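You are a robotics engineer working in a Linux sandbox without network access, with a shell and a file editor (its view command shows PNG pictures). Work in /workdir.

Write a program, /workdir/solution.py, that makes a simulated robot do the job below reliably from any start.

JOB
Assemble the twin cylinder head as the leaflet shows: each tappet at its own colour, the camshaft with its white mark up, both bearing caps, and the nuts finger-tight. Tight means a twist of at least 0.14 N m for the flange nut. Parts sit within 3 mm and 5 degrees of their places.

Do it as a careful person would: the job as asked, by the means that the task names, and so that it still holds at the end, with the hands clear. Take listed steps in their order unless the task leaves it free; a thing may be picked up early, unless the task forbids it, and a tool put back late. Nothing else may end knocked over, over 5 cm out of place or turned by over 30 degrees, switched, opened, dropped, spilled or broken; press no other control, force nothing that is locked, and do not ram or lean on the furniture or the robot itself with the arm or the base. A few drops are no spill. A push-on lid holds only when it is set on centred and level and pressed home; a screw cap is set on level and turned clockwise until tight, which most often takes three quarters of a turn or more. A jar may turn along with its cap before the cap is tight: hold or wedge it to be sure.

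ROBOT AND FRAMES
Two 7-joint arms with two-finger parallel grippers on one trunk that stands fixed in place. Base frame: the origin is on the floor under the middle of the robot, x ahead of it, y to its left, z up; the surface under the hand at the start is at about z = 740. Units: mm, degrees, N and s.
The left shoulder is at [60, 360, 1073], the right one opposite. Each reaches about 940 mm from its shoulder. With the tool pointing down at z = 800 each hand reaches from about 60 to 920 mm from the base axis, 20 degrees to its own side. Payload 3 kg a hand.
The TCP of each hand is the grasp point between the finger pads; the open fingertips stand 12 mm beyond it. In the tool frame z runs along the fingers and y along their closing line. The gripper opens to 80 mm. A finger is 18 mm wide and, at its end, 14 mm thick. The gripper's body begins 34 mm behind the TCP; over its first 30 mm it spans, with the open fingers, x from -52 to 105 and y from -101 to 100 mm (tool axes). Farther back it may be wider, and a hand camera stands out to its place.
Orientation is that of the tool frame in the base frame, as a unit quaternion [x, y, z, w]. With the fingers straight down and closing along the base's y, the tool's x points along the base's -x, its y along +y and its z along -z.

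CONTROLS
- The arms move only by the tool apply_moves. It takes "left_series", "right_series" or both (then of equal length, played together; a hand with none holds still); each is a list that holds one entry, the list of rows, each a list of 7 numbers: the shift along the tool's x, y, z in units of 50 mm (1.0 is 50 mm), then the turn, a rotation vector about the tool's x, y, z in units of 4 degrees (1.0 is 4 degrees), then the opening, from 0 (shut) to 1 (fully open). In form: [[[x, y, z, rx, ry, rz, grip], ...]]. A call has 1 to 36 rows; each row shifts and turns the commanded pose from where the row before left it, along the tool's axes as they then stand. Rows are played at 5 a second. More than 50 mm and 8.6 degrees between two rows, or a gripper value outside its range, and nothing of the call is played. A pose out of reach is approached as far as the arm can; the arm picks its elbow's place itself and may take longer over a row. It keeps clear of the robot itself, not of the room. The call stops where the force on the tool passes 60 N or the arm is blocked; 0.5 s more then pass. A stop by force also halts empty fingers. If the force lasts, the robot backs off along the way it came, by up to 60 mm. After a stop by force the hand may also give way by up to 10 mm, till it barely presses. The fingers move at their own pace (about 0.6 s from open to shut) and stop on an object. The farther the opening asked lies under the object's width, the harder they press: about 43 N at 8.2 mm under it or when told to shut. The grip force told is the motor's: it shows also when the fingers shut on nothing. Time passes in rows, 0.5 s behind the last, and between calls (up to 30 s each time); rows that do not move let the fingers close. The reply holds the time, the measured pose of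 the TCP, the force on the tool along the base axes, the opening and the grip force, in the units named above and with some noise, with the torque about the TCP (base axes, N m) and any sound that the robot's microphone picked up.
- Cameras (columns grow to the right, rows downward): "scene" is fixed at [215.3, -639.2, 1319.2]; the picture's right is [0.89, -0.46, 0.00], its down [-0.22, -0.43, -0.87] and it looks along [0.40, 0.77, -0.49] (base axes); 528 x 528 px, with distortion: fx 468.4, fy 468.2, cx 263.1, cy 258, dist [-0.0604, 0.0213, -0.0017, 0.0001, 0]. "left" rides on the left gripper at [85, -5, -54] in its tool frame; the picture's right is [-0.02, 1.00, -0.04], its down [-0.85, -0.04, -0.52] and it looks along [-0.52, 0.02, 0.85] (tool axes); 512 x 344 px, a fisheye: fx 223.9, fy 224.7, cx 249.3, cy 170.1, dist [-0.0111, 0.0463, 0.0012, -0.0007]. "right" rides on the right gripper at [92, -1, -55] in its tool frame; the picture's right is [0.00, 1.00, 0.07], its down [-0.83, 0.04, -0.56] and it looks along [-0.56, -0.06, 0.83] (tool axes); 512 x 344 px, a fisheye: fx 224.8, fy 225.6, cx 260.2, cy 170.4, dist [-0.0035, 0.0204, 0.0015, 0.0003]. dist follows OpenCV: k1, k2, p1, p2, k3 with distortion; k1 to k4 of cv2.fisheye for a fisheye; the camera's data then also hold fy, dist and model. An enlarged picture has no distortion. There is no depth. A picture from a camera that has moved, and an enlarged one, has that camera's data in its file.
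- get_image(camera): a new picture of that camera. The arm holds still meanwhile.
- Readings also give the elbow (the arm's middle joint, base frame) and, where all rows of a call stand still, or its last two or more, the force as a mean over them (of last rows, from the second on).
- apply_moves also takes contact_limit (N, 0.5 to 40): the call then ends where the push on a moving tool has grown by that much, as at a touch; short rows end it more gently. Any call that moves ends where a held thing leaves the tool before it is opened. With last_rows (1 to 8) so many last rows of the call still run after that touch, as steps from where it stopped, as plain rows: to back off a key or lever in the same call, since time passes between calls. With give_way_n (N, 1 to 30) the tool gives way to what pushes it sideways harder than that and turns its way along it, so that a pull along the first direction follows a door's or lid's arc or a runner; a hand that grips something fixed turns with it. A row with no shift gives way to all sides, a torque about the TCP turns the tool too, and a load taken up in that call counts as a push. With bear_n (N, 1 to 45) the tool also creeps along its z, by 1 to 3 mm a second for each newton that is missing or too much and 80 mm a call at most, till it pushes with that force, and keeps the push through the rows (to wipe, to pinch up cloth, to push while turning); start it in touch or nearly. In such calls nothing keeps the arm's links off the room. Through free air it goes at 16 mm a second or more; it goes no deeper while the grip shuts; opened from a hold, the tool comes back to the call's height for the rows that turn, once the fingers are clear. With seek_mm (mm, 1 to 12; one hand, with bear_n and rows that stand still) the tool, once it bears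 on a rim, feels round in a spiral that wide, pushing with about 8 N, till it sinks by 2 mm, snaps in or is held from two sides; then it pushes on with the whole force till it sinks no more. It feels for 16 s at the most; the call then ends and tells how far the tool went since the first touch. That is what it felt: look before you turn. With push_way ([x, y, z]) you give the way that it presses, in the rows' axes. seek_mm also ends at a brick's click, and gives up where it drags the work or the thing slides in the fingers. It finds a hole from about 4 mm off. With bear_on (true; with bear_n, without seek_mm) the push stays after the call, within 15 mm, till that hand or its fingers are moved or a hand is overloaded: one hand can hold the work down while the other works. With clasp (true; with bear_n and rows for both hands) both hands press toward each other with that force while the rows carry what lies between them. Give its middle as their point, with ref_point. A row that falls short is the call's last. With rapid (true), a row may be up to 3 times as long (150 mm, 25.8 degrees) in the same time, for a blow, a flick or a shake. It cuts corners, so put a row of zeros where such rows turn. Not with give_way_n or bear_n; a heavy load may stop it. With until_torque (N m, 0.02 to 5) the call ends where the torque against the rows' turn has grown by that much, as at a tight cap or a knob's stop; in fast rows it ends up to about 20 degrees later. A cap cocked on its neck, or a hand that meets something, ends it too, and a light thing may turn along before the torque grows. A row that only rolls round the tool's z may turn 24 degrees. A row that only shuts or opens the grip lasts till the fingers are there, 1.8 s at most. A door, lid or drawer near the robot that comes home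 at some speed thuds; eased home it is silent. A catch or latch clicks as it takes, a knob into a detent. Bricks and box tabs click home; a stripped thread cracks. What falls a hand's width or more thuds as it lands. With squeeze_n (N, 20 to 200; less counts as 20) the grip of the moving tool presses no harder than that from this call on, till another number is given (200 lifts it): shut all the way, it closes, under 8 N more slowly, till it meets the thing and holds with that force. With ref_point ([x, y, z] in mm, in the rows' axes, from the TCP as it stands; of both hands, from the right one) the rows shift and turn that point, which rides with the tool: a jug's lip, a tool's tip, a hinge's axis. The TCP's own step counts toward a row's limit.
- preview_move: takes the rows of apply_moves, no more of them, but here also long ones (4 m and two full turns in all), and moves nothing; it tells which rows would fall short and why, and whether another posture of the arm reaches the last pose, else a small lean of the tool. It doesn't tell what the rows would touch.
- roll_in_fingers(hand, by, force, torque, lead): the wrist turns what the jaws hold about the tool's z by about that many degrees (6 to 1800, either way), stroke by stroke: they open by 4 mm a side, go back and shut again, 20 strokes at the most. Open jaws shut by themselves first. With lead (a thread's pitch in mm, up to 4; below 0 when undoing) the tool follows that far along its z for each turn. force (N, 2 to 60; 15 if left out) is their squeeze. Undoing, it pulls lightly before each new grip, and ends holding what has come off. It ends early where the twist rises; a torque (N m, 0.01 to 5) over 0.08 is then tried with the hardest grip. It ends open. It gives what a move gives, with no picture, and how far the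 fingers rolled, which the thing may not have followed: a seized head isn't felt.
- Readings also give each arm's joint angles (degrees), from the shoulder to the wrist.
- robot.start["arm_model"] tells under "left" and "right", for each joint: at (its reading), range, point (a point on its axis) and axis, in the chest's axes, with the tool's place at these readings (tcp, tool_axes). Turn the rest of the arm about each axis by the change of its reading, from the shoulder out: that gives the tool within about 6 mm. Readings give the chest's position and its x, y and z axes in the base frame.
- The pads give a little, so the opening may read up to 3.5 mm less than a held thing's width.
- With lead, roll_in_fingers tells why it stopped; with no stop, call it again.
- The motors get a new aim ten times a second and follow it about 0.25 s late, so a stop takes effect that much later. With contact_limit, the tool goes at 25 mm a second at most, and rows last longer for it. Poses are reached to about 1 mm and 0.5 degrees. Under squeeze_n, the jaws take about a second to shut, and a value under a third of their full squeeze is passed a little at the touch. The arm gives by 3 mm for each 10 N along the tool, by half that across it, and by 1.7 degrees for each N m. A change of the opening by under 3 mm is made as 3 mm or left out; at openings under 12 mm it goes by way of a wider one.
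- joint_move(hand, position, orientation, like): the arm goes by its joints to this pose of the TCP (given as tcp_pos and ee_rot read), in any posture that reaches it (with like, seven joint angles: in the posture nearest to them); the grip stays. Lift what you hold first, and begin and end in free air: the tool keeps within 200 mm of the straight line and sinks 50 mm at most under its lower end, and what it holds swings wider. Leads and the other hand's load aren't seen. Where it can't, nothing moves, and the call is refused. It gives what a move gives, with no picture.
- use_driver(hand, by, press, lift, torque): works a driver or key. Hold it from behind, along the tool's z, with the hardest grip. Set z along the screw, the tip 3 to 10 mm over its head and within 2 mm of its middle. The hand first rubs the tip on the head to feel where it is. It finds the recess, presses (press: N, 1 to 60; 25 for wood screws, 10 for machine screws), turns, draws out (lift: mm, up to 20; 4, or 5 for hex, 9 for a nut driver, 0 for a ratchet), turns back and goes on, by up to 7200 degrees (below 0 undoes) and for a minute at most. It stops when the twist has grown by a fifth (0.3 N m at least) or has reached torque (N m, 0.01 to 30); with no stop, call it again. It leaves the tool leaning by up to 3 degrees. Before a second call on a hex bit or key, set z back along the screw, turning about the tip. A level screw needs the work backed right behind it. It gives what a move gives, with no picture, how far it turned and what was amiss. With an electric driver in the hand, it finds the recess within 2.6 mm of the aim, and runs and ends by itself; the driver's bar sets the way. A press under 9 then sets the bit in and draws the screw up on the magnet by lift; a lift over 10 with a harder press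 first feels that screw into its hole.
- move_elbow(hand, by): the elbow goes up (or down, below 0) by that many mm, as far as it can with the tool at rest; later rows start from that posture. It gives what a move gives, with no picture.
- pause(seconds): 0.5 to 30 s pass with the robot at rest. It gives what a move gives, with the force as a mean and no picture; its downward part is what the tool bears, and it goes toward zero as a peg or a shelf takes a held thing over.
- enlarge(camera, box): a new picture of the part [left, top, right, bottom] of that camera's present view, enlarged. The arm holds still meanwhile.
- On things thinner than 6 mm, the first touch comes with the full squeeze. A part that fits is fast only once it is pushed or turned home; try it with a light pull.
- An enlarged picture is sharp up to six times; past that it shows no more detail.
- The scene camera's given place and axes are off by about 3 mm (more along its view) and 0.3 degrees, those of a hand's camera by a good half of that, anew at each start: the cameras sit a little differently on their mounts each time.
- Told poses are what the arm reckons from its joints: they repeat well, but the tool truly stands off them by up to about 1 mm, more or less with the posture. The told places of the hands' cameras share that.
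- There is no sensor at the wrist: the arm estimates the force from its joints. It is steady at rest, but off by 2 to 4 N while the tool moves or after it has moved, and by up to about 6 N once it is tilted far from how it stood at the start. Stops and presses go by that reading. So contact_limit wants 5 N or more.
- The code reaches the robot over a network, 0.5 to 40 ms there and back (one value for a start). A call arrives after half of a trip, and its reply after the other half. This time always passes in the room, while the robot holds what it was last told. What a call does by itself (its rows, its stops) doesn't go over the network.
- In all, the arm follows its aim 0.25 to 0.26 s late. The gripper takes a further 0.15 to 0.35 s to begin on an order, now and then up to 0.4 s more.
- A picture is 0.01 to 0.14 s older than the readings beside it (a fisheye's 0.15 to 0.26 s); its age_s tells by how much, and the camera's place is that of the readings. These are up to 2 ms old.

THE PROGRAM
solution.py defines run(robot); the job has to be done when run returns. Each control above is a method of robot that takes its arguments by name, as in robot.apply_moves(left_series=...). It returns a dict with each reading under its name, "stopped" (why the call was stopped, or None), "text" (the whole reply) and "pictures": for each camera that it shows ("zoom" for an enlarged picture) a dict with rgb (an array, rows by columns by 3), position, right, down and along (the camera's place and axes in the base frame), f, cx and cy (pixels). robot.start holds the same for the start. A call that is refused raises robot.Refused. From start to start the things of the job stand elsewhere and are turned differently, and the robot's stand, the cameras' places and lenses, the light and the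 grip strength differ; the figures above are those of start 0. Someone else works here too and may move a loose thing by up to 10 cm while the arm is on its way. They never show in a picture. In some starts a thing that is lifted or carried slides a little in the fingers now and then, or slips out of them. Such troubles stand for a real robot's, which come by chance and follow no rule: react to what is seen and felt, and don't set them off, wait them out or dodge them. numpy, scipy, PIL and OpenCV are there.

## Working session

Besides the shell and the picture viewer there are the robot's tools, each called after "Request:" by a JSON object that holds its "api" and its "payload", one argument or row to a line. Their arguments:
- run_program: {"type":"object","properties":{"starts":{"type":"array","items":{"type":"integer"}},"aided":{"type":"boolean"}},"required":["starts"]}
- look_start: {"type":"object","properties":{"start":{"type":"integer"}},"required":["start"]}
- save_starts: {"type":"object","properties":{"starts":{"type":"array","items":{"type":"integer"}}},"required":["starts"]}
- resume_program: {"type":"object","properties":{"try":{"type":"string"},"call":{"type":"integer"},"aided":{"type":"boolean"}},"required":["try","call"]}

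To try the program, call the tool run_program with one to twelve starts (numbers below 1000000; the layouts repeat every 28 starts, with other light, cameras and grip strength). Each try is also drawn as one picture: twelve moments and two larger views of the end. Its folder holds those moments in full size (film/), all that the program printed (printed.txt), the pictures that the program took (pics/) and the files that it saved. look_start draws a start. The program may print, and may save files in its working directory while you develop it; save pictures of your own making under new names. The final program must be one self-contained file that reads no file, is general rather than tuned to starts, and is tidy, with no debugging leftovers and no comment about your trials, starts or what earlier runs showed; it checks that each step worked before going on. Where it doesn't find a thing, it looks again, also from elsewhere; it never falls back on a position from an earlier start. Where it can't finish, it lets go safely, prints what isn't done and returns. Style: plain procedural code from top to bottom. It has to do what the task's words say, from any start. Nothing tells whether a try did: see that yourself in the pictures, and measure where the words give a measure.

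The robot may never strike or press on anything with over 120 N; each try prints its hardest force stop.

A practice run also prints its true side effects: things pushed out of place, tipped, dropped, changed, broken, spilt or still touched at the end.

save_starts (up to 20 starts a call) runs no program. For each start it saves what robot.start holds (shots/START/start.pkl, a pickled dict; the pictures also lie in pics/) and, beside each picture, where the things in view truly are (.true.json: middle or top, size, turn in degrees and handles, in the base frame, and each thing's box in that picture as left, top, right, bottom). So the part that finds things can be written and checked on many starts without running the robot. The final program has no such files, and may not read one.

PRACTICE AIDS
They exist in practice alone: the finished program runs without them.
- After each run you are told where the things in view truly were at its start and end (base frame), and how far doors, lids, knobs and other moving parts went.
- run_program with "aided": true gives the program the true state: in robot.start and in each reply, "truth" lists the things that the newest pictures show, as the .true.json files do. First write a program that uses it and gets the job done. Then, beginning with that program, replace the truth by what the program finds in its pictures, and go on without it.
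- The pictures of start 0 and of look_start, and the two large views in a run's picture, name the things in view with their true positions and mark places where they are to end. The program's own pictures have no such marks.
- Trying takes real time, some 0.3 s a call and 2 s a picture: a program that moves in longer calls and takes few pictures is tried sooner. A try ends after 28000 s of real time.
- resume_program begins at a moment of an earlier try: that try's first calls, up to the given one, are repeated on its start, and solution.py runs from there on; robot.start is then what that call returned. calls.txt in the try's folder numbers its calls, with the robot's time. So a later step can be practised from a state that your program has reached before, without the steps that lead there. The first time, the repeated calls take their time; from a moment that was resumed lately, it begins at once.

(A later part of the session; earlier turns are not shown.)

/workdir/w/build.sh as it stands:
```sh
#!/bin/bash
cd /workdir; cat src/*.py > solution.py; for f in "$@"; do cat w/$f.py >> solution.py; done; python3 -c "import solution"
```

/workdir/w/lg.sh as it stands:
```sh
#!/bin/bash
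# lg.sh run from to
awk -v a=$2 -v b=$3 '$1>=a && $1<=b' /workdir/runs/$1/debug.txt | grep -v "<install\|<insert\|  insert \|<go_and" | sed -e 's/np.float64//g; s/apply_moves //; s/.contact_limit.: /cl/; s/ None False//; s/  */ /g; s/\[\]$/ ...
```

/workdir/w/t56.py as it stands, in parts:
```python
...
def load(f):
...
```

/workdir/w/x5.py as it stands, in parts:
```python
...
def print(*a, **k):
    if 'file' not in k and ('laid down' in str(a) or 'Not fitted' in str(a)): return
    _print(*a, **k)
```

```bash
cd /workdir; w/build.sh; w/lg.sh 077_start496 200 275 170; for r in 496 504 505 506; do echo $r; grep -B1 -E "seat_error" runs/077_start$r/debug.txt | grep refit | awk '{printf "%s:%s ", substr($4,1,3), $5}'; echo; done
```

```text
 200 338 travel left P([ 709.9 336.5 1042.5] y-40.0 t180.0) -> True 
 201 338 head off [-0.62 1.16 0.43] [0. 0.07 0.06] [(0.53)]
 202 338 refit cap 0.57 (([0.23,0.18,-2.56]),([-0.5,1.06,-0.54]))
 202 338 seat_error left {cap P([716. 304. 886.] y94.9 t0.4) False None} seat -> (-0.56,1.17) 
 203 344 travel left P([716.5 304.7 929.5] y-174.8 t179.4) -> True 
 203 344 <sits_well -> True 
 203 344 install seat[732.1 99.6 871.4]
 203 344 pick ({cap P([ 878.4 -157.4 745.8] y11.1 t0.6) False None}) seat
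 204 352 travel left P([ 330.3 519.9 1122.9] y-0.0 t180.0) -> True 
 205 352 plan_grip ({cap P([ 878.4 -157.4 745.8] y11.1 t0.6) False None}) seat -> right P([ 873.8 -155.4 757.6] y156.1 t146.0) w79.3 c18.9 
 206 360 travel right P([ 873.8 -155.5 817.6] y156.1 t146.0) -> True 
 207 360 identify [ 878.4 -157.43 735.77] 10 -> (cap,P([ 881.7 -159. 743.8] y10.9 t0.3)) 
 207 360 refit cap 0.71 (([-0.07,0.02,-0.25]),([0.08,-0.,-0.03]))
 207 360 look_again right {cap P([ 878.4 -157.4 745.8] y11.1 t0.6) False None} -> True [1.1s]
 208 360 plan_grip ({cap P([ 881.6 -159. 743.6] y10.9 t0.2) False None}) seat -> right P([ 876.1 -156.5 754.6] y155.9 t138.0) w79.4 c16.3 
 209 363 travel right P([ 876.1 -156.4 814.6] y155.9 t138.0) -> True 
 211 369 shut 57.6 58.7
 212 369 refit cap 0.00 None
 212 369 measure_held right -> False 
 214 374 <pick -> None [2.4s]
 214 374 pick ({cap P([ 881.6 -159. 743.6] y10.9 t0.2) False None}) seat
 215 374 plan_grip ({cap P([ 881.6 -159. 743.6] y10.9 t0.2) False None}) seat -> right P([ 876.1 -156.5 754.6] y155.9 t138.0) w79.4 c19.2 
 216 376 travel right P([ 876.1 -156.4 814.6] y155.9 t138.0) -> True 
 217 376 identify [ 881.6 -158.97 733.84] 10 -> (cap,P([ 880.6 -163.7 743.9] y13.3 t0.1)) 
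 217 376 refit cap 0.72 (([0.01,-0.,0.06]),([0.05,-0.01,-0.01]))
 217 376 look_again right {cap P([ 881.6 -159. 743.6] y10.9 t0.2) False None} -> True [1.2s]
 218 376 plan_grip ({cap P([ 880.6 -163.7 744. ] y13.3 t0.2) False None}) seat -> right P([ 875.9 -161.9 755.7] y158.3 t146.0) w79.3 c17.1 
 219 379 travel right P([ 875.9 -162. 815.7] y158.3 t146.0) -> True 
 221 384 shut 21.1 58.7
 222 384 refit cap 0.38 None
 222 384 measure_held right -> False 
 222 384 <pick -> right [2.1s]
 222 384 line_up right seat
 224 392 travel right P([727.2 99.2 931.1] y-175.0 t145.9) -> True 
 225 392 refit cap 0.33 None
 225 392 measure_held right -> False 
 226 392 refit cap 0.33 None
 226 392 measure_held right -> False 
 226 392 <line_up -> None 
 226 392 set_down right seat
 228 399 travel right P([ 640. -200. 792.8] y150.0 t145.9) -> True 
 229 403 * {cl8} [639.9, -200.2, 757.3] F [-0.1, -2.1, -1.3] gap 21.1 
 231 408 forget {cap P([ 644.1 -202.6 745.7] y60.1 t0.2) False None} -> None 
 231 408 <set_down -> None 
 231 408 survey 
 231 408 go_and_see [ 644.07 -202.64 1156.55] [ 644.07 -202.64 736.55]
 235 419 * move_elbow {'hand': 'right', 'by': 300} [676.4, -249.1, 1075.3] F [0.5, 0.9, -0.8] gap 80.0 
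 235 419 travel right P([ 676.5 -248.9 1075.2] y-60.0 t156.0) -> True 
 237 419 identify [ 629.28 -194.7 736.55] 30 -> (cap,P([ 651.2 -205.4 745.6] y63.4 t0.2)) [1.9s]
 237 419 <survey -> None [2.4s]
 237 419 pick ({cap P([ 651.2 -205.4 745.6] y63.4 t0.2) False None}) seat
 238 419 plan_grip ({cap P([ 651.2 -205.4 745.6] y63.4 t0.2) False None}) seat -> right P([ 650.1 -204.8 756. ] y-26.6 t168.0) w31.4 c4.4 
 239 425 travel right P([ 650.1 -204.7 816. ] y-26.6 t168.0) -> True 
 240 425 identify [ 651.24 -205.37 735.85] 10 -> (cap,P([ 651.1 -206.5 744.3] y63.4 t0.6)) 
 240 425 refit cap 0.73 (([0.22,-0.11,-0.27]),([-0.14,-0.08,-0.02]))
 240 425 look_again right {cap P([ 651.2 -205.4 745.6] y63.4 t0.2) False None} -> True [1.2s]
 241 425 plan_grip ({cap P([ 651.3 -206.7 744.1] y63.4 t0.5) False None}) seat -> right P([ 650.2 -206. 754.5] y-26.6 t168.0) w31.4 c3.7 
 242 428 travel right P([ 650.4 -205.7 814.5] y-26.6 t168.0) -> True 
 244 433 shut 21.1 58.9
 245 433 refit cap 0.54 (([-0.02,-0.08,0.48]),([-0.19,-0.2,0.16]))
 245 433 measure_held right -> True 
 245 433 <pick -> right [2.8s]
 245 433 line_up right seat
 247 441 travel right P([731.4 99.7 929.6] y4.8 t167.8) -> True 
 248 441 refit cap 0.48 (([-0.83,-0.15,1.77]),([0.58,-1.74,0.93]))
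 248 441 measure_held right -> True 
 249 441 head off [0.44 1.96 0.25] [-0. 0.02 0.06] [(0.56)]
 251 444 <line_up -> P([731.7 102.1 881.2] y5.8 t169.2) 
 251 444 lower_in right seat P([731.7 102.1 881.2] y5.8 t169.2)
 252 447 <lower_in -> True 
 254 451 sits_well right {cap P([732.6 101.2 883.7] y94.5 t0.3) False None} seat
 255 451 refit cap 0.58 (([-0.07,0.15,-3.18]),([-0.47,-0.32,0.73]))
 255 451 seat_error right {cap P([732.6 101.2 883.7] y94.5 t0.3) False None} seat -> (-1.18,0.57) 
 255 451 FORCED MISS
 255 451 go_and_see [ 663.82 194.14 1091.44] [732.06 99.57 871.44] (right)
 257 455 travel right P([ 666.2 82.8 1040. ] y-60.0 t180.0) -> True 
 258 455 head off [0.03 3.57 0.5 ] [0.05 0.08 0.08] [(0.53)]
 259 455 refit cap 0.56 (([-0.07,-0.1,-2.94]),([-0.22,0.19,0.73]))
 259 455 seat_error right {cap P([732.6 101.2 883.7] y94.5 t0.3) False None} seat -> (-0.94,0.29) 
 259 455 FORCED MISS
 260 460 travel right P([731.8 102.6 928.2] y5.8 t169.2) -> True 
 260 460 go_and_see [ 680.74 -5.14 1091.44] [732.06 99.57 871.44] (right)
 262 465 travel right P([ 661.2 77.3 1040. ] y100.0 t180.0) -> True 
 263 465 head off [1.7 1.52 0.72] [0.12 0. 0.08] [(0.58)]
 264 465 refit cap 0.56 (([-0.15,0.12,-2.3]),([0.13,0.67,1.15]))
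 264 465 seat_error right {cap P([732.6 101.2 883.7] y94.5 t0.3) False None} seat -> (-0.30,0.69) 
 265 470 travel right P([731.8 102.6 928.2] y5.8 t169.2) -> True 
 265 470 <sits_well -> True [1.1s]
 265 470 align_camshaft 
 265 470 go_and_see [ 723.9 203.12 1121.12] [723.9 203.12 861.12]
 267 479 travel right P([ 329.9 -520.1 1122.9] y-0.0 t180.0) -> True 
 270 487 * move_elbow {'hand': 'left', 'by': 300} [707.1, 144.6, 1041.4] F [1.4, 0.8, 0.3] gap 79.7 
 270 487 travel left P([ 708.1 145.2 1040.9] y-100.0 t156.0) -> True 
 271 487 fit_camshaft P([723.9 203.1 861.1] y-85.0 t0.2) -> (P([722.6 203.7 861.3] y-85.1 t0.1),0.59) [2.8s]
 271 487 refit camshaft 0.60 (([-1.25,0.53,0.09]),([0.07,-0.,0.02]))
 271 487 seat_error None {camshaft P([722.5 203.9 861.1] y-85.0 t0.2) True None} seat -> (0.09,0.25) [3.5s]
 271 487 <align_camshaft -> None [3.5s]
 271 487 install seat[744.7 304.8 888.9]
 271 487 pick ({nut P([549.7 -50.5 743.9] y32.5 t0.2) False None},{nut P([565.5 36.3 744. ] y46.1 t0.2) False None},{nut P([ 517.9 -150.5 744.1] y45.2 t0.3) False None},{
 272 487 plan_grip ({nut P([549.7 -50.5 743.9] y32.5 t0.2) False None},{nut P([565.5 36.3 744. ] y46.1 t0.2) False None},{nut P([ 517.9 -150.5 744.1] y45.2 t0.3) False No
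 273 495 travel left P([549.7 -50.5 812.7] y-87.5 t180.0) -> True 
 274 495 identify [549.73 -50.52 736.43] 10 -> (nut,P([551. -48.1 743.4] y33.5 t0.2)) [1.8s]
 274 495 refit nut 0.77 (([0.01,-0.18,-0.26]),([-0.06,0.01,0.32]))
 274 495 look_again left {nut P([549.7 -50.5 743.9] y32.5 t0.2) False None} -> True [2.5s]
 275 495 plan_grip ({nut P([551. -48.3 743.1] y33.8 t0.3) False None}) seat -> left P([551. -48.3 751.9] y-86.2 t180.0) w23.9 c-0.8 
496
tap:0.81 tap:0.77 tap:0.80 tap:0.80 tap:0.77 tap:0.79 tap:0.74 tap:0.74 tap:0.81 tap:0.77 cam:0.58 cam:0.59 cap:0.65 cap:0.57 cap:0.58 cap:0.56 cap:0.56 cam:0.60 nut:0.76 nut:0.78 nut:0.78 nut:0.77 cam:0.55 nut:0.74 nut:0.73 nut:0.76 nut:0.75 nut:0.78 nut:0.76 nut:0.77 nut:0.79 nut:0.74 nut:0.76 cap:0.62 cap:0.64 cap:0.64 cap:0.58 cap:0.64 cam:0.58 
504
tap:0.83 tap:0.79 tap:0.78 tap:0.85 tap:0.79 tap:0.81 tap:0.75 tap:0.79 tap:0.76 tap:0.82 cam:0.51 cam:0.51 cap:0.61 cap:0.65 cap:0.64 cap:0.64 cap:0.62 cam:0.53 nut:0.75 nut:0.76 nut:0.78 nut:0.79 cam:0.54 nut:0.79 nut:0.74 nut:0.77 nut:0.74 nut:0.79 nut:0.73 nut:0.77 nut:0.76 nut:0.79 nut:0.75 cap:0.65 cap:0.64 cap:0.62 cap:0.62 cap:0.60 cam:0.53 
505
tap:0.77 tap:0.77 tap:0.78 tap:0.78 tap:0.80 tap:0.78 tap:0.76 tap:0.74 tap:0.78 tap:0.79 cam:0.48 cam:0.48 cap:0.64 cap:0.62 cap:0.64 cap:0.57 cap:0.64 cam:0.48 nut:0.80 nut:0.76 nut:0.82 nut:0.74 cam:0.50 nut:0.38 nut:0.74 nut:0.74 nut:0.76 nut:0.74 nut:0.76 nut:0.76 nut:0.78 nut:0.77 nut:0.74 cap:0.55 cap:0.56 cap:0.70 cap:0.61 cap:0.72 cam:0.50 
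506
tap:0.78 tap:0.75 tap:0.75 tap:0.81 tap:0.74 tap:0.79 tap:0.74 tap:0.74 tap:0.81 tap:0.78 cam:0.43 cam:0.43 cap:0.65 cap:0.61 cap:0.61 cap:0.57 cap:0.60 cam:0.50 nut:0.76 nut:0.76 nut:0.80 nut:0.80 cam:0.51 nut:0.73 nut:0.74 nut:0.77 nut:0.75 nut:0.74 nut:0.73 nut:0.77 nut:0.74 nut:0.78 nut:0.72 cap:0.59 cap:0.60 cap:0.65 cap:0.64 cap:0.61 cam:0.50 
```

```bash
cd /workdir; w/lg.sh 077_start504 178 375 150 | grep -vE "go_and_see|move_elbow|survey|forget|^ *[0-9]+ [0-9]+ pick |<set_down|set_down (left|right)|line_up (left|right)|refit|look_again" | sed 's/False None//; s/camshaft/cs/g' | cut -c1-150
```

```text
 178 294 head off [0.42 0.63 0.84] [0.02 0.09 0. ] [(0.57)]
 179 294 seat_error left {tappet P([666. 41.8 838.8] y-20.0 t0.4) False blue} seat -> (-1.30,1.15) 
 180 297 travel left P([665.7 41.7 887. ] y-95.0 t179.9) -> True 
 180 297 <sits_well -> True 
 180 297 install seat[670.8 103.9 863.6]
 181 297 plan_grip ({cs P([490.8 119.3 773.9] y-95.0 t0.7) }) seat -> left P([490.8 119.3 775.5] y-95.0 t179.3) w31.8 c0.5 
 182 301 travel left P([490.1 119.4 835.5] y-95.0 t179.3) -> True 
 185 301 plan_grip ({cs P([492.2 119.3 775. ] y-95.0 t0.4) }) seat -> left P([492.2 119.3 776.5] y-95.0 t179.6) w31.8 c1.0 
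 186 303 travel left P([491.8 119.3 836.5] y-95.0 t179.6) -> True 
 188 308 shut 21.3 63.2
 190 308 measure_held left -> True 
 190 308 <pick -> left [2.0s]
 192 312 * {} [552.6, 109.3, 875.8] F [-1.0, 0.8, 0.0] gap 0.0 ['stopped in row 11 (left hand): the held thing left the tool; the commanded pose is no
 192 312 travel left P([670.8 103.9 893.5] y-94.9 t179.1) -> False 
 192 312 measure_held left -> False 
 192 312 <line_up -> None 
 194 318 travel left P([ 611. 136.2 1074.2] y20.0 t156.0) -> True 
 195 318 find_long_thing [541.13 128.22 769.23] 70 -> (P([543. 106.6 768.6] y-95.3 t0.0),0.36) [1.0s]
 196 318 fit_cs P([543. 106.6 768.6] y-95.3 t0.0) -> (P([542.6 109.3 756.5] y-94.5 t24.2),0.54) [2.4s]
 197 318 plan_grip ({cs P([542.6 109.3 756.5] y-94.5 t24.2) }) seat -> left P([555.7 252.4 766.8] y-95.7 t155.3) w53.6 c54.8 [5.3s]
 199 335 travel left P([549.6 253. 826.5] y-95.7 t155.3) -> True 
 202 335 plan_grip ({cs P([544.1 110.2 757.6] y-94.3 t24.8) }) seat -> left P([557.1 253.2 768.1] y-95.6 t155.5) w53.6 c52.8 [5.2s]
 203 342 travel left P([551.6 253.7 827.9] y-95.6 t155.5) -> True 
 205 348 shut 43.5 62.8
 207 348 measure_held left -> True 
 207 348 <pick -> left [11.9s]
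 207 348 drag_clear left
 208 349 * {cl15} [557.2, 252.9, 770.5] F [0.2, 1.3, -1.8] gap 43.5 
 209 357 * {cl15} [567.5, 356.9, 773.5] F [0.5, 0.2, -1.5] gap 43.4 
 210 359 * {cl15} [568.1, 362.4, 771.8] F [0.7, 0.0, -0.6] gap 43.4 
 212 364 <drag_clear -> None 
 214 370 travel left P([ 619.2 224.9 1074.2] y-0.0 t156.0) -> True 
 215 370 find_long_thing [548.52 212.47 769.23] 70 -> (P([554.9 215.5 768.5] y-95.1 t0.0),0.33) 
 216 370 fit_cs P([554.9 215.5 768.5] y-95.1 t0.0) -> (P([554.6 218. 756.5] y-94.3 t21.1),0.53) [2.5s]
 217 370 plan_grip ({cs P([554.6 218. 756.5] y-94.3 t21.1) }) seat -> left P([558.9 260.5 762.1] y-94.9 t166.6) w31.8 c6.5 
 218 380 travel left P([565.1 260. 821.7] y-94.9 t166.6) -> True 
 221 380 plan_grip ({cs P([555. 218.1 757.3] y-94.1 t22.6) }) seat -> left P([559.4 260.7 763.1] y-94.8 t165.9) w31.8 c5.3 
 222 383 travel left P([567.1 260. 822.6] y-94.8 t165.9) -> True 
 224 388 shut 21.4 63.0
 226 388 measure_held left -> True 
 226 388 <pick -> left [2.5s]
 228 392 * {} [595.8, 229.0, 924.2] F [0.5, 0.9, 0.8] gap 0.0 ['stopped in row 14 (left hand): the held thing left the tool; the commanded pose is now
 228 392 travel left P([673.4 146.2 896. ] y-95.0 t158.9) -> False 
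 228 392 measure_held left -> False 
 228 392 <line_up -> None 
 230 399 travel left P([ 650.5 213.9 1074.2] y20.0 t156.0) -> True 
 231 399 find_long_thing [545.66 311.32 769.23] 70 -> (P([562.2 264.2 768.7] y-71.2 t0.0),0.32) [1.0s]
 232 399 fit_cs P([562.2 264.2 768.7] y-71.2 t0.0) -> (P([561.1 268. 761. ] y108.9 t169.7),0.50) [4.6s]
 233 399 plan_grip ({cs P([561.1 268. 761. ] y108.9 t169.7) }) seat -> left P([548.9 308.1 765.3] y-71.0 t160.3) w31.8 c56.4 [2.1s]
 234 412 travel left P([568. 314.7 821.8] y-71.0 t160.3) -> True 
 237 412 plan_grip ({cs P([560.7 268. 761.7] y108.3 t169.8) }) seat -> left P([548.9 308.3 766. ] y-71.6 t160.2) w31.8 c55.2 [2.0s]
 238 417 travel left P([568.2 314.7 822.5] y-71.6 t160.2) -> True 
 240 422 shut 21.3 62.5
 242 422 measure_held left -> True 
 242 422 <pick -> left [5.7s]
 242 422 <line_up -> None 
 244 428 travel left P([491.7 161.8 813.2] y-94.9 t150.2) -> True 
 245 432 * {cl8} [492.5, 161.1, 779.8] F [2.2, 0.7, 3.8] gap 21.4 
 249 443 travel left P([ 555.1 124. 1074.2] y-0.0 t156.0) -> True 
 250 443 find_long_thing [490.27 119.4 774.28] 70 -> (P([491.1 118.2 773.8] y-94.9 t0.0),0.45) [1.1s]
 251 443 fit_cs P([491.1 118.2 773.8] y-94.9 t0.0) -> (P([490.8 118.6 773.9] y85.3 t112.6),0.52) [4.6s]
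 252 459 travel left P([ 329.7 519.9 1123. ] y-0.0 t180.0) -> True 
 253 459 plan_grip ({cs P([490.8 118.6 773.9] y85.3 t112.6) }) seat -> right P([491.2 118.6 776.5] y84.9 t172.4) w31.8 c43.2 [4.7s]
 254 468 travel right P([499. 117.9 836. ] y84.9 t172.4) -> True 
 257 468 plan_grip ({cs P([491.3 118.1 773.4] y85.1 t112.4) }) seat -> right P([491. 118.2 776. ] y85.1 t172.4) w31.8 c43.3 [4.6s]
 258 475 travel right P([483.1 118.8 835.5] y85.1 t172.4) -> True 
 262 482 shut 21.3 62.3
 264 482 measure_held right -> True 
 264 482 <pick -> right [10.8s]
 264 482 <line_up -> None 
 266 485 travel right P([489.3 119.3 810.8] y84.5 t150.5) -> True 
 267 489 * {cl8} [489.9, 119.5, 776.1] F [3.6, -1.6, -2.4] gap 21.3 
 271 501 travel right P([ 537.6 85.6 1082.2] y-40.0 t156.0) -> True 
 272 501 find_long_thing [490.27 119.4 774.28] 70 -> (P([490.7 119.3 773.4] y-94.6 t0.0),0.40) [1.0s]
 273 501 fit_cs P([490.7 119.3 773.4] y-94.6 t0.0) -> (P([490.5 119.3 772.9] y87.9 t93.5),0.49) [4.9s]
 275 521 travel right P([ 329.9 -520.1 1123. ] y-0.0 t180.0) -> True 
 276 521 plan_grip ({cs P([490.5 119.3 772.9] y87.9 t93.5) }) seat -> left P([494.2 161.1 774.8] y-94.8 t176.5) w31.8 c38.0 [6.0s]
 277 527 travel left P([497.8 160.8 834.7] y-94.8 t176.5) -> True 
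 280 527 plan_grip ({cs P([491.7 119.9 774.6] y85.9 t93.1) }) seat -> left P([495.5 161.7 776.5] y-95.0 t176.9) w31.8 c35.6 [5.3s]
 281 535 travel left P([498.7 161.4 836.4] y-95.0 t176.9) -> True 
 283 540 shut 21.4 63.1
 285 540 measure_held left -> True 
 285 540 <pick -> left [13.0s]
 285 540 <line_up -> None 
 287 544 travel left P([493. 161.3 811.2] y-95.0 t151.3) -> True 
 288 547 * {cl8} [493.6, 161.3, 777.1] F [1.5, 2.5, -1.9] gap 21.4 
 293 560 travel left P([ 555. 124.7 1074.2] y-0.0 t156.0) -> True 
 294 560 find_long_thing [490.27 119.4 774.28] 70 -> (P([491.2 119.2 773.8] y-94.8 t0.0),0.44) [1.1s]
 295 560 fit_cs P([491.2 119.2 773.8] y-94.8 t0.0) -> (P([490.6 119.4 774. ] y-95.2 t50.5),0.53) [2.6s]
 296 560 plan_grip ({cs P([490.6 119.4 774. ] y-95.2 t50.5) }) seat -> left P([490.9 117.2 782. ] y-95.0 t155.4) w31.9 c23.9 [6.1s]
 297 575 travel left P([496.6 116.7 841.7] y-95.0 t155.4) -> True 
 300 575 plan_grip ({cs P([491.7 119.9 774.4] y-95.1 t50.8) }) seat -> left P([492. 117.6 782.4] y-95.0 t155.3) w31.9 c23.0 [5.5s]
 301 583 travel left P([498.1 117.1 842.1] y-95.0 t155.3) -> True 
 303 588 shut 21.4 62.9
 305 588 measure_held left -> True 
 305 588 <pick -> left [13.2s]
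 305 588 <line_up -> None 
 307 591 * {} [491.5, 118.4, 842.6] F [-1.5, 0.6, -0.2] gap 0.0 ['stopped in row 5 (left hand): the held thing left the tool; the commanded pose is no
 307 591 travel left P([486.4 117.4 816.6] y-95.2 t144.5) -> False 
 310 598 travel left P([ 555.6 125.1 1074.2] y-0.0 t156.0) -> True 
 311 598 find_long_thing [490.27 119.4 774.28] 70 -> (P([491.1 117.7 774. ] y-94.9 t0.0),0.43) [1.1s]
 312 598 fit_cs P([491.1 117.7 774. ] y-94.9 t0.0) -> (P([490.7 119.4 773.8] y-95.4 t67.2),0.53) [4.9s]
 313 615 travel left P([ 329.7 519.9 1123. ] y-0.0 t180.0) -> True 
 314 615 plan_grip ({cs P([490.7 119.4 773.8] y-95.4 t67.2) }) seat -> right P([491. 119.4 776.4] y85.0 t172.8) w31.8 c31.0 [6.0s]
 315 623 travel right P([498.5 118.7 835.9] y85.0 t172.8) -> True 
 318 623 plan_grip ({cs P([491.3 119.3 773.4] y-95.0 t67.5) }) seat -> right P([490.9 119.3 776. ] y85.2 t172.5) w31.8 c31.3 [5.5s]
 319 631 travel right P([483.2 120. 835.5] y85.2 t172.5) -> True 
 321 637 shut 21.3 62.6
 323 637 measure_held right -> True 
 323 637 <pick -> right [13.1s]
 323 637 <line_up -> None 
 325 640 travel right P([489.3 119.3 811. ] y85.1 t154.7) -> True 
 326 643 * {cl8} [489.9, 119.1, 776.4] F [2.6, -0.4, -2.6] gap 21.3 
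 330 655 travel right P([ 537.7 85.2 1082.2] y-40.0 t156.0) -> True 
 331 655 find_long_thing [490.27 119.4 774.28] 70 -> (P([490.5 118.5 773.5] y-94.8 t0.0),0.41) [1.1s]
 332 655 fit_cs P([490.5 118.5 773.5] y-94.8 t0.0) -> (P([491.6 118.5 773.1] y-94.6 t50.2),0.49) [2.8s]
 333 655 plan_grip ({cs P([491.6 118.5 773.1] y-94.6 t50.2) }) seat -> right P([492.2 120.7 778. ] y85.6 t155.5) w42.4 c25.2 [5.5s]
 334 671 travel right P([497.7 120.2 837.8] y85.6 t155.5) -> True 
 337 671 plan_grip ({cs P([491.2 119. 773.3] y-94.9 t51.2) }) seat -> right P([492. 121.2 781.4] y85.2 t155.3) w36.8 c23.4 [4.2s]
 338 677 travel right P([498.5 120.7 841. ] y85.2 t155.3) -> True 
 340 682 shut 21.4 62.8
 342 682 measure_held right -> True 
 342 682 <pick -> right [11.1s]
 342 682 <line_up -> None 
 344 687 travel right P([486.8 121.4 816.4] y85.0 t145.3) -> True 
 345 690 * {cl8} [487.3, 121.5, 782.2] F [-0.4, 0.1, -1.5] gap 21.4 
 349 702 travel right P([ 537.5 85.5 1082.2] y-40.0 t156.0) -> True 
 350 702 find_long_thing [490.27 119.4 774.28] 70 -> (P([490.6 119.2 773.3] y-94.7 t0.0),0.44) 
 351 702 fit_cs P([490.6 119.2 773.3] y-94.7 t0.0) -> (P([490.7 119.2 772.7] y-94.9 t20.4),0.51) [2.7s]
 353 715 travel right P([ 329.9 -520.1 1123. ] y-0.0 t180.0) -> True 
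 354 715 plan_grip ({cs P([490.7 119.2 772.7] y-94.9 t20.4) }) seat -> left P([493.1 158.6 778.1] y-94.8 t154.3) w44.8 c9.4 
 355 721 travel left P([483.1 159.4 837.3] y-94.8 t154.3) -> True 
 358 721 plan_grip ({cs P([492.3 119.8 775. ] y-95.0 t21.4) }) seat -> left P([494.9 159.3 780.4] y-94.9 t154.6) w44.8 c6.9 
 359 724 travel left P([485.9 160. 839.7] y-94.9 t154.6) -> True 
 363 731 shut 21.4 62.8
 365 731 measure_held left -> True 
 365 731 <pick -> left [3.0s]
 367 737 travel left P([671.8 143.1 896. ] y-94.9 t143.1) -> True 
 369 737 measure_held left -> True 
 370 737 head off [0.54 0.41 0.65] [-0.01 0. -0.06] [(0.61)]
 373 741 <line_up -> P([672.4 143.5 868.3] y-95.0 t143.0) [1.3s]
 373 741 lower_in left seat P([672.4 143.5 868.3] y-95.0 t143.0)
 374 744 <lower_in -> True 
```

```bash
cd /workdir; cat src/g_plan.py
```

```text
# ---------------------------------------------------------------- planning a grip

HOVER = 60
LEAD = 1.25
ENTRY = {"tappet": 14.5, "camshaft": 15.5, "cap": 33.7, "nut": 15.7}  # a part engages this high over its seat
GUIDED = {"tappet": 7, "camshaft": 2, "cap": 20, "nut": 11}  # and may be let go from this high
# Where room is short, a grip makes do with less play beside the part and with a shift off its middle, at a cost.
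LEEWAYS = ((5, (0, 0, 0), 0), (2.2, (0, 0, 0), 2), (2.2, (0, 0, 3), 8), (2.2, (4, 0, 2.5), 10), (2.2, (-4, 0, 2.5), 10))


def list_seats(world):
    """The parts' places in the leaflet's order, each with all poses at which its part fits."""
    places = [("tappet", colour, (x, 0, FLOOR_Z + 0.5 + TAPPET_HEIGHT / 2), 15)
              for x, colour in zip(BORE_X, world.colours)]
    places += [("camshaft", None, (0, 0, SADDLE_Z), 360)]
    places += [("cap", None, (x, 0, SADDLE_Z + 0.3 + CAP_HEIGHT / 2), 180) for x in (-SADDLE_X, SADDLE_X)]
    places += [("nut", None, (x, y, SADDLE_Z + 0.6 + CAP_HEIGHT + NUT_HEIGHT / 2), 15)
               for x in (-SADDLE_X, SADDLE_X) for y in (STUD_Y, -STUD_Y)]
    return [SimpleNamespace(kind=kind, colour=colour, part=None, done=False, offset=np.eye(4),
                            poses=[world.head @ frame(np.multiply(place, world.scale), yaw)
                                   for yaw in range(0, 360, step)])
            for kind, colour, place, step in places]


def twists_for(world, part, point, across, yaw):
    """How far askew the hand may stand to a pinch; the part then turns into line as the fingers shut.

    A cap does not do so from its ends, and no pad may run toward its arch, where it would jam.
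    """
    if part.kind == "camshaft" or part.kind == "cap" and abs(across[1]) > 0.5:
        return [0]
    twists = [0, -20, 20, -35, 35] if part.kind == "cap" or abs(part.pose[2, 2]) < 0.85 else [0]
    along_head = wrap(heading(world.head) - yaw, 90)
    if abs(along_head) <= max(twists) + 15:
        twists.append(along_head)
    if part.kind == "cap" and point[1] == 0:
        twists += [-55, 55]
    return [twist for twist in twists if twist * point[1] * abs(across[2]) * part.pose[2, 0] > -1]


def pinches(world, part):
    """Ways to pinch a part: a cost, the point between the pads, their closing line's yaw and roll, a twist."""
    up = part.pose[2, 2]
    endwise = [(5, (0, 0, 0), side * UP) for side in (-1, 1)]
    if part.kind == "tappet":
        ways = [(0, (0, 0, 8 * up), across) for across in ring(1, 0, count=24)] + endwise
    elif part.kind == "nut":
        ways = [(k % 2 * 1.5, (0, 0, 2.5 * up), across)
                for k, across in enumerate(ring(1, 0, count=12, phase=30))] + endwise
    elif part.kind == "camshaft":
        ways = [(cost, (x, 0, 0), across) for x, cost in ((0, 0), (-40, 2), (-135, 35), (101, 45))
                for across in ring(1, 0, count=24)[:, [2, 0, 1]]]
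    else:
        ways = [(abs(y) / 8, (0, y, 4 * up), across) for across in ring(1, 0, count=4)[:, [0, 2, 1]]
                for y in ((-20, 20) if abs(across[2]) > 0.5 else (0, -20, 20, -27, 27))]
        ways += [(4, (0, 0, 4 * up), (0, side, 0)) for side in (-1, 1)]
    result = []
    for cost, point, across in ways:
        x, y, z = part.pose[:3, :3] @ across
        yaw, roll = np.degrees([np.arctan2(-x, y), np.arcsin(np.clip(z, -1, 1))])
        result += [(cost + abs(twist) / 8 + (twist != 0), apply(part.pose, np.multiply(point, world.scale)),
                    yaw, roll, twist) for twist in twists_for(world, part, point, across, yaw) if abs(roll) < 35]
    return result


def span(model, held):
    """How wide a held part is between the pads."""
    points = apply(held, model["edges"][:, :3])
    return 2 * abs(points[(abs(points[:, 0]) < 9.5) & (points[:, 2] < 12.5), 1]).max(initial=0)


def has_to_tip(kind, held):
    """Whether this is a toppled cap that no lean about the closing line brings upright."""
    return kind == "cap" and abs(held[1, 1]) < 0.7 and abs(held[1, 2]) + held[2, 2] > 0.4


def table_lean(kind, held):
    """The pitch and roll, as far as the table allows, that bring a held part nearest to upright.

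    A cap that has to tip is leant on its free end, with the face that it is to lie on turned down.
    """
    up, side = held[:3, 2], np.array([0, np.copysign(1, held[1, 2]), 0])
    if has_to_tip(kind, held):
        free_end = np.sign(held[:3, 3] @ held[:3, 1]) * held[:3, 1]
        return np.clip(lean_for(0.6 * side - 0.8 * free_end), -45, 55)
    level = np.cross(held[:3, 0], (0, 1, 0))
    if kind == "camshaft" and up[2] > -0.3:
        up = side - np.sign(level[2]) * level
    return np.clip(lean_for(up), (-26, -27), (42, 27))


def drawn_back(tool, by=HOVER):
    """The hand's pose farther up, along the faces of its pads."""
    return shifted(tool, by * unit(UP - tool[2, 1] * tool[:3, 1]))


def distrust(world, arm, pose):
    """A cost for poses like those at which this hand has failed."""
    count = sum(other is arm and distance(pose, failed) < 40 and turn_between(pose, failed) < 25
                for other, failed in world.failures)
    return (0, 3, 10, 40, np.inf)[min(count, 4)]


def by_the_end(held):
    """Whether this grip is too far from the part's middle to carry it."""
    return np.linalg.norm(held[:3, 3]) > 80


def plan_seating(world, arm, part, held, seat):
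    """The cost of seating a part that is held like this, and its pose there, or None if it cannot be done."""
    if angle_between(held[:3, 2], -UP) > 50 or by_the_end(held) or part.colour != seat.colour:
        return np.inf, None
    body, options = body_of(arm, span(part.model, held) + 6), []
    for pose in seat.poses:
        tool = shifted(pose @ inverse(held), (GUIDED[part.kind] - 2) * world.scale * UP)
        effort = strain(arm, tool)
        if effort < (1.4 if arm.part else 1):
            turn = turn_between(arm.aim, tool) / 60 if arm.part else 0
            options.append((4 * effort + turn + distrust(world, arm, tool), pose, tool))
    best = np.inf, None
    for cost, pose, tool in sorted(options, key=lambda option: option[0]):
        if cost >= best[0] - 0.5:
            break
        room = room_for(world, arm, body, tool, part)
        cost += max(0, 5 - room) / 2
        if room > (-0.5 if arm.part else 1) and cost < best[0]:
            best = cost, pose
    return best


def list_grips(world, part):
    """Every grip on a part that an arm can reach, with a first guess at its cost."""
    grips = []
    pitches = (0, 12, -12, 24, -24, 34, -30, 42, -38, 49, 55)
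    for (cost, point, yaw, roll, twist), pitch in itertools.product(pinches(world, part), pitches):
        below = {"nut": 5.5, "camshaft": 10 - abs(roll) / 7}.get(part.kind, 7) * world.scale
        depth = frame(max(3, (below - 9 * abs(np.sin(np.radians(pitch)))) / np.cos(np.radians(pitch))) * UP - TIPS)
        held = inverse(tool_frame(point, yaw, pitch, roll) @ depth) @ part.pose
        tool = tool_frame(point, yaw + twist, pitch, 0 if part.kind == "nut" and abs(roll) < 15 else roll) @ depth
        width = span(part.model, inverse(tool) @ part.pose)
        tilt_left = angle_between((tool_frame(point, 0, *table_lean(part.kind, held)) @ held)[:3, 2], UP)
        cost += (max(pitch, -2 * pitch) + abs(roll)) / 12 + tilt_left / 3
        if has_to_tip(part.kind, held):  # it should stick straight out from the fingertips
            cost += 25 - 20 * abs(held[2, 1]) + max(0, 24 - held[2, 3])
        shifts = apply(frame(yaw=yaw + twist), [shift for _, shift, _ in LEEWAYS])
        for arm in world.arms:
            effort = strain(arm, tool)
            if effort < 1.3 and width < 77.5:
                detour = turn_between(arm.aim, tool) / 70 + (distance(arm.aim, arm.parking) < 30)
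                total = cost + 4 * effort + 25 * (effort > 1) + detour + distrust(world, arm, tool)
                grips += [SimpleNamespace(arm=arm, part=part, tool=shifted(tool, shift), cost=total + extra,
                                          held=shifted(held, -shift @ tool[:3, :3]), checked=False,
                                          opening=min(80, width + 2 * margin))
                          for (margin, _, extra), shift in zip(LEEWAYS, shifts)]
    return grips


def further_cost(world, seat, grip):
    """What a grip costs in room, in sight of the part and in the work that follows."""
    arm, part = grip.arm, grip.part
    body = body_of(arm, grip.opening)
    room = room_for(world, arm, body, grip.tool, part)
    if room < 1 or any(room_for(world, arm, body, drawn_back(grip.tool, by), part, 1) < 0.5 for by in (12, 25)):
        return np.inf
    view = dict(arm.lens, pose=drawn_back(grip.tool) @ arm.mount, screens=known_things(world, part))
    unseen = 1 - in_sight(view, apply(part.pose, part.model["edges"][::5, :3]) + UP).mean()
    cost, seated = plan_seating(world, arm, part, grip.held, seat)
    return (10 - room) / 3 + 12 * unseen + (12 if seated is None else cost)


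def plan_grip(world, parts, seat):
    """The cheapest grip that the robot can carry out; parts that allow none have to be found anew."""
    grips = [grip for part in parts for grip in list_grips(world, part)]
    while grips:
        grips.sort(key=lambda grip: -grip.cost)
        grip = grips.pop()
        if not grip.checked:
            grip.cost, grip.checked = grip.cost + further_cost(world, seat, grip) - 1.5, True
            grips += [grip] if np.isfinite(grip.cost) else []
        elif can_follow(world, grip.arm, grip.tool):
            return grip
        else:
            grips = [other for other in grips if other.arm is not grip.arm or other.part is not grip.part
                     or turn_between(other.tool, grip.tool) > 10]
    for part in parts:
        forget(world, part, doubtful=True)
    return None
```

```bash
cd /workdir; w/build.sh; cp solution.py w/final_078.py; rm -rf w/src_078; cp -r src w/src_078; wc -l solution.py; awk 'length>120' solution.py | wc -l; grep -nE "open\(|pickle|_log|FORCED" solution.py | head; cat w/endcheck.py; python3 -c "
import json; d=json.load(open('w/ends.json')); print(list(d.items())[-2:])"
```

```text
2077 solution.py
0
import sys, glob, json, cv2, numpy as np, importlib.util
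spec=importlib.util.spec_from_file_location('S','/workdir/w/final_055.py'); S=importlib.util.module_from_spec(spec); spec.loader.exec_module(S)
# run: camshaft middle, yaw, cap spacing
D=json.load(open('/workdir/w/ends.json'))
ims=[]
for r,(mid,yaw,c1,c2) in D.items():
    if not r.startswith(sys.argv[1]): continue
    f=sorted(glob.glob(f'/workdir/runs/{r}/pics/*_zoom.png'), key=lambda p:int(p.split('/')[-1].split('_')[0]))[-1]
    shot=json.load(open(f[:-4]+'.json')); im=cv2.imread(f); shot['rgb']=im[...,::-1]
    view=S.make_view(shot)
    scale=np.hypot(*np.subtract(c1,c2))/190
    model=S.scaled(S.camshaft_model(),scale)
    pose=S.frame(mid,yaw)@S.frame(-S.SHAFT_MIDDLE*scale)
    pose,score=S.fit(model,pose,[view],(2,2,1,3,0.3,0.5),(4,2,1,1),pose[:3,:3])
    roll=np.degrees(np.arctan2(pose[2,1],pose[2,2]))
    mark=S.find_mark(model,pose@S.frame(roll=-roll),view)
    print(r,'fit roll %.1f'%roll,'mark alone',mark,'score %.2f'%score)
    im=np.clip(255*(cv2.resize(im,(384,384),interpolation=cv2.INTER_AREA)/255.)**0.75,0,255).astype(np.uint8)
    cv2.putText(im,r[9:],(6,22),0,0.8,(0,255,255),2); ims.append(im)
while len(ims)%4: ims.append(ims[0]*0)
cv2.imwrite('/workdir/w/end0.png',np.vstack([np.hstack(ims[k:k+4]) for k in range(0,len(ims),4)]))
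[('075_start464', [[758, -72, 849], -104, [777, 3], [732, -171]]), ('075_start465', [[724, -19, 861], -95, [715, -127], [731, 60]])]
```

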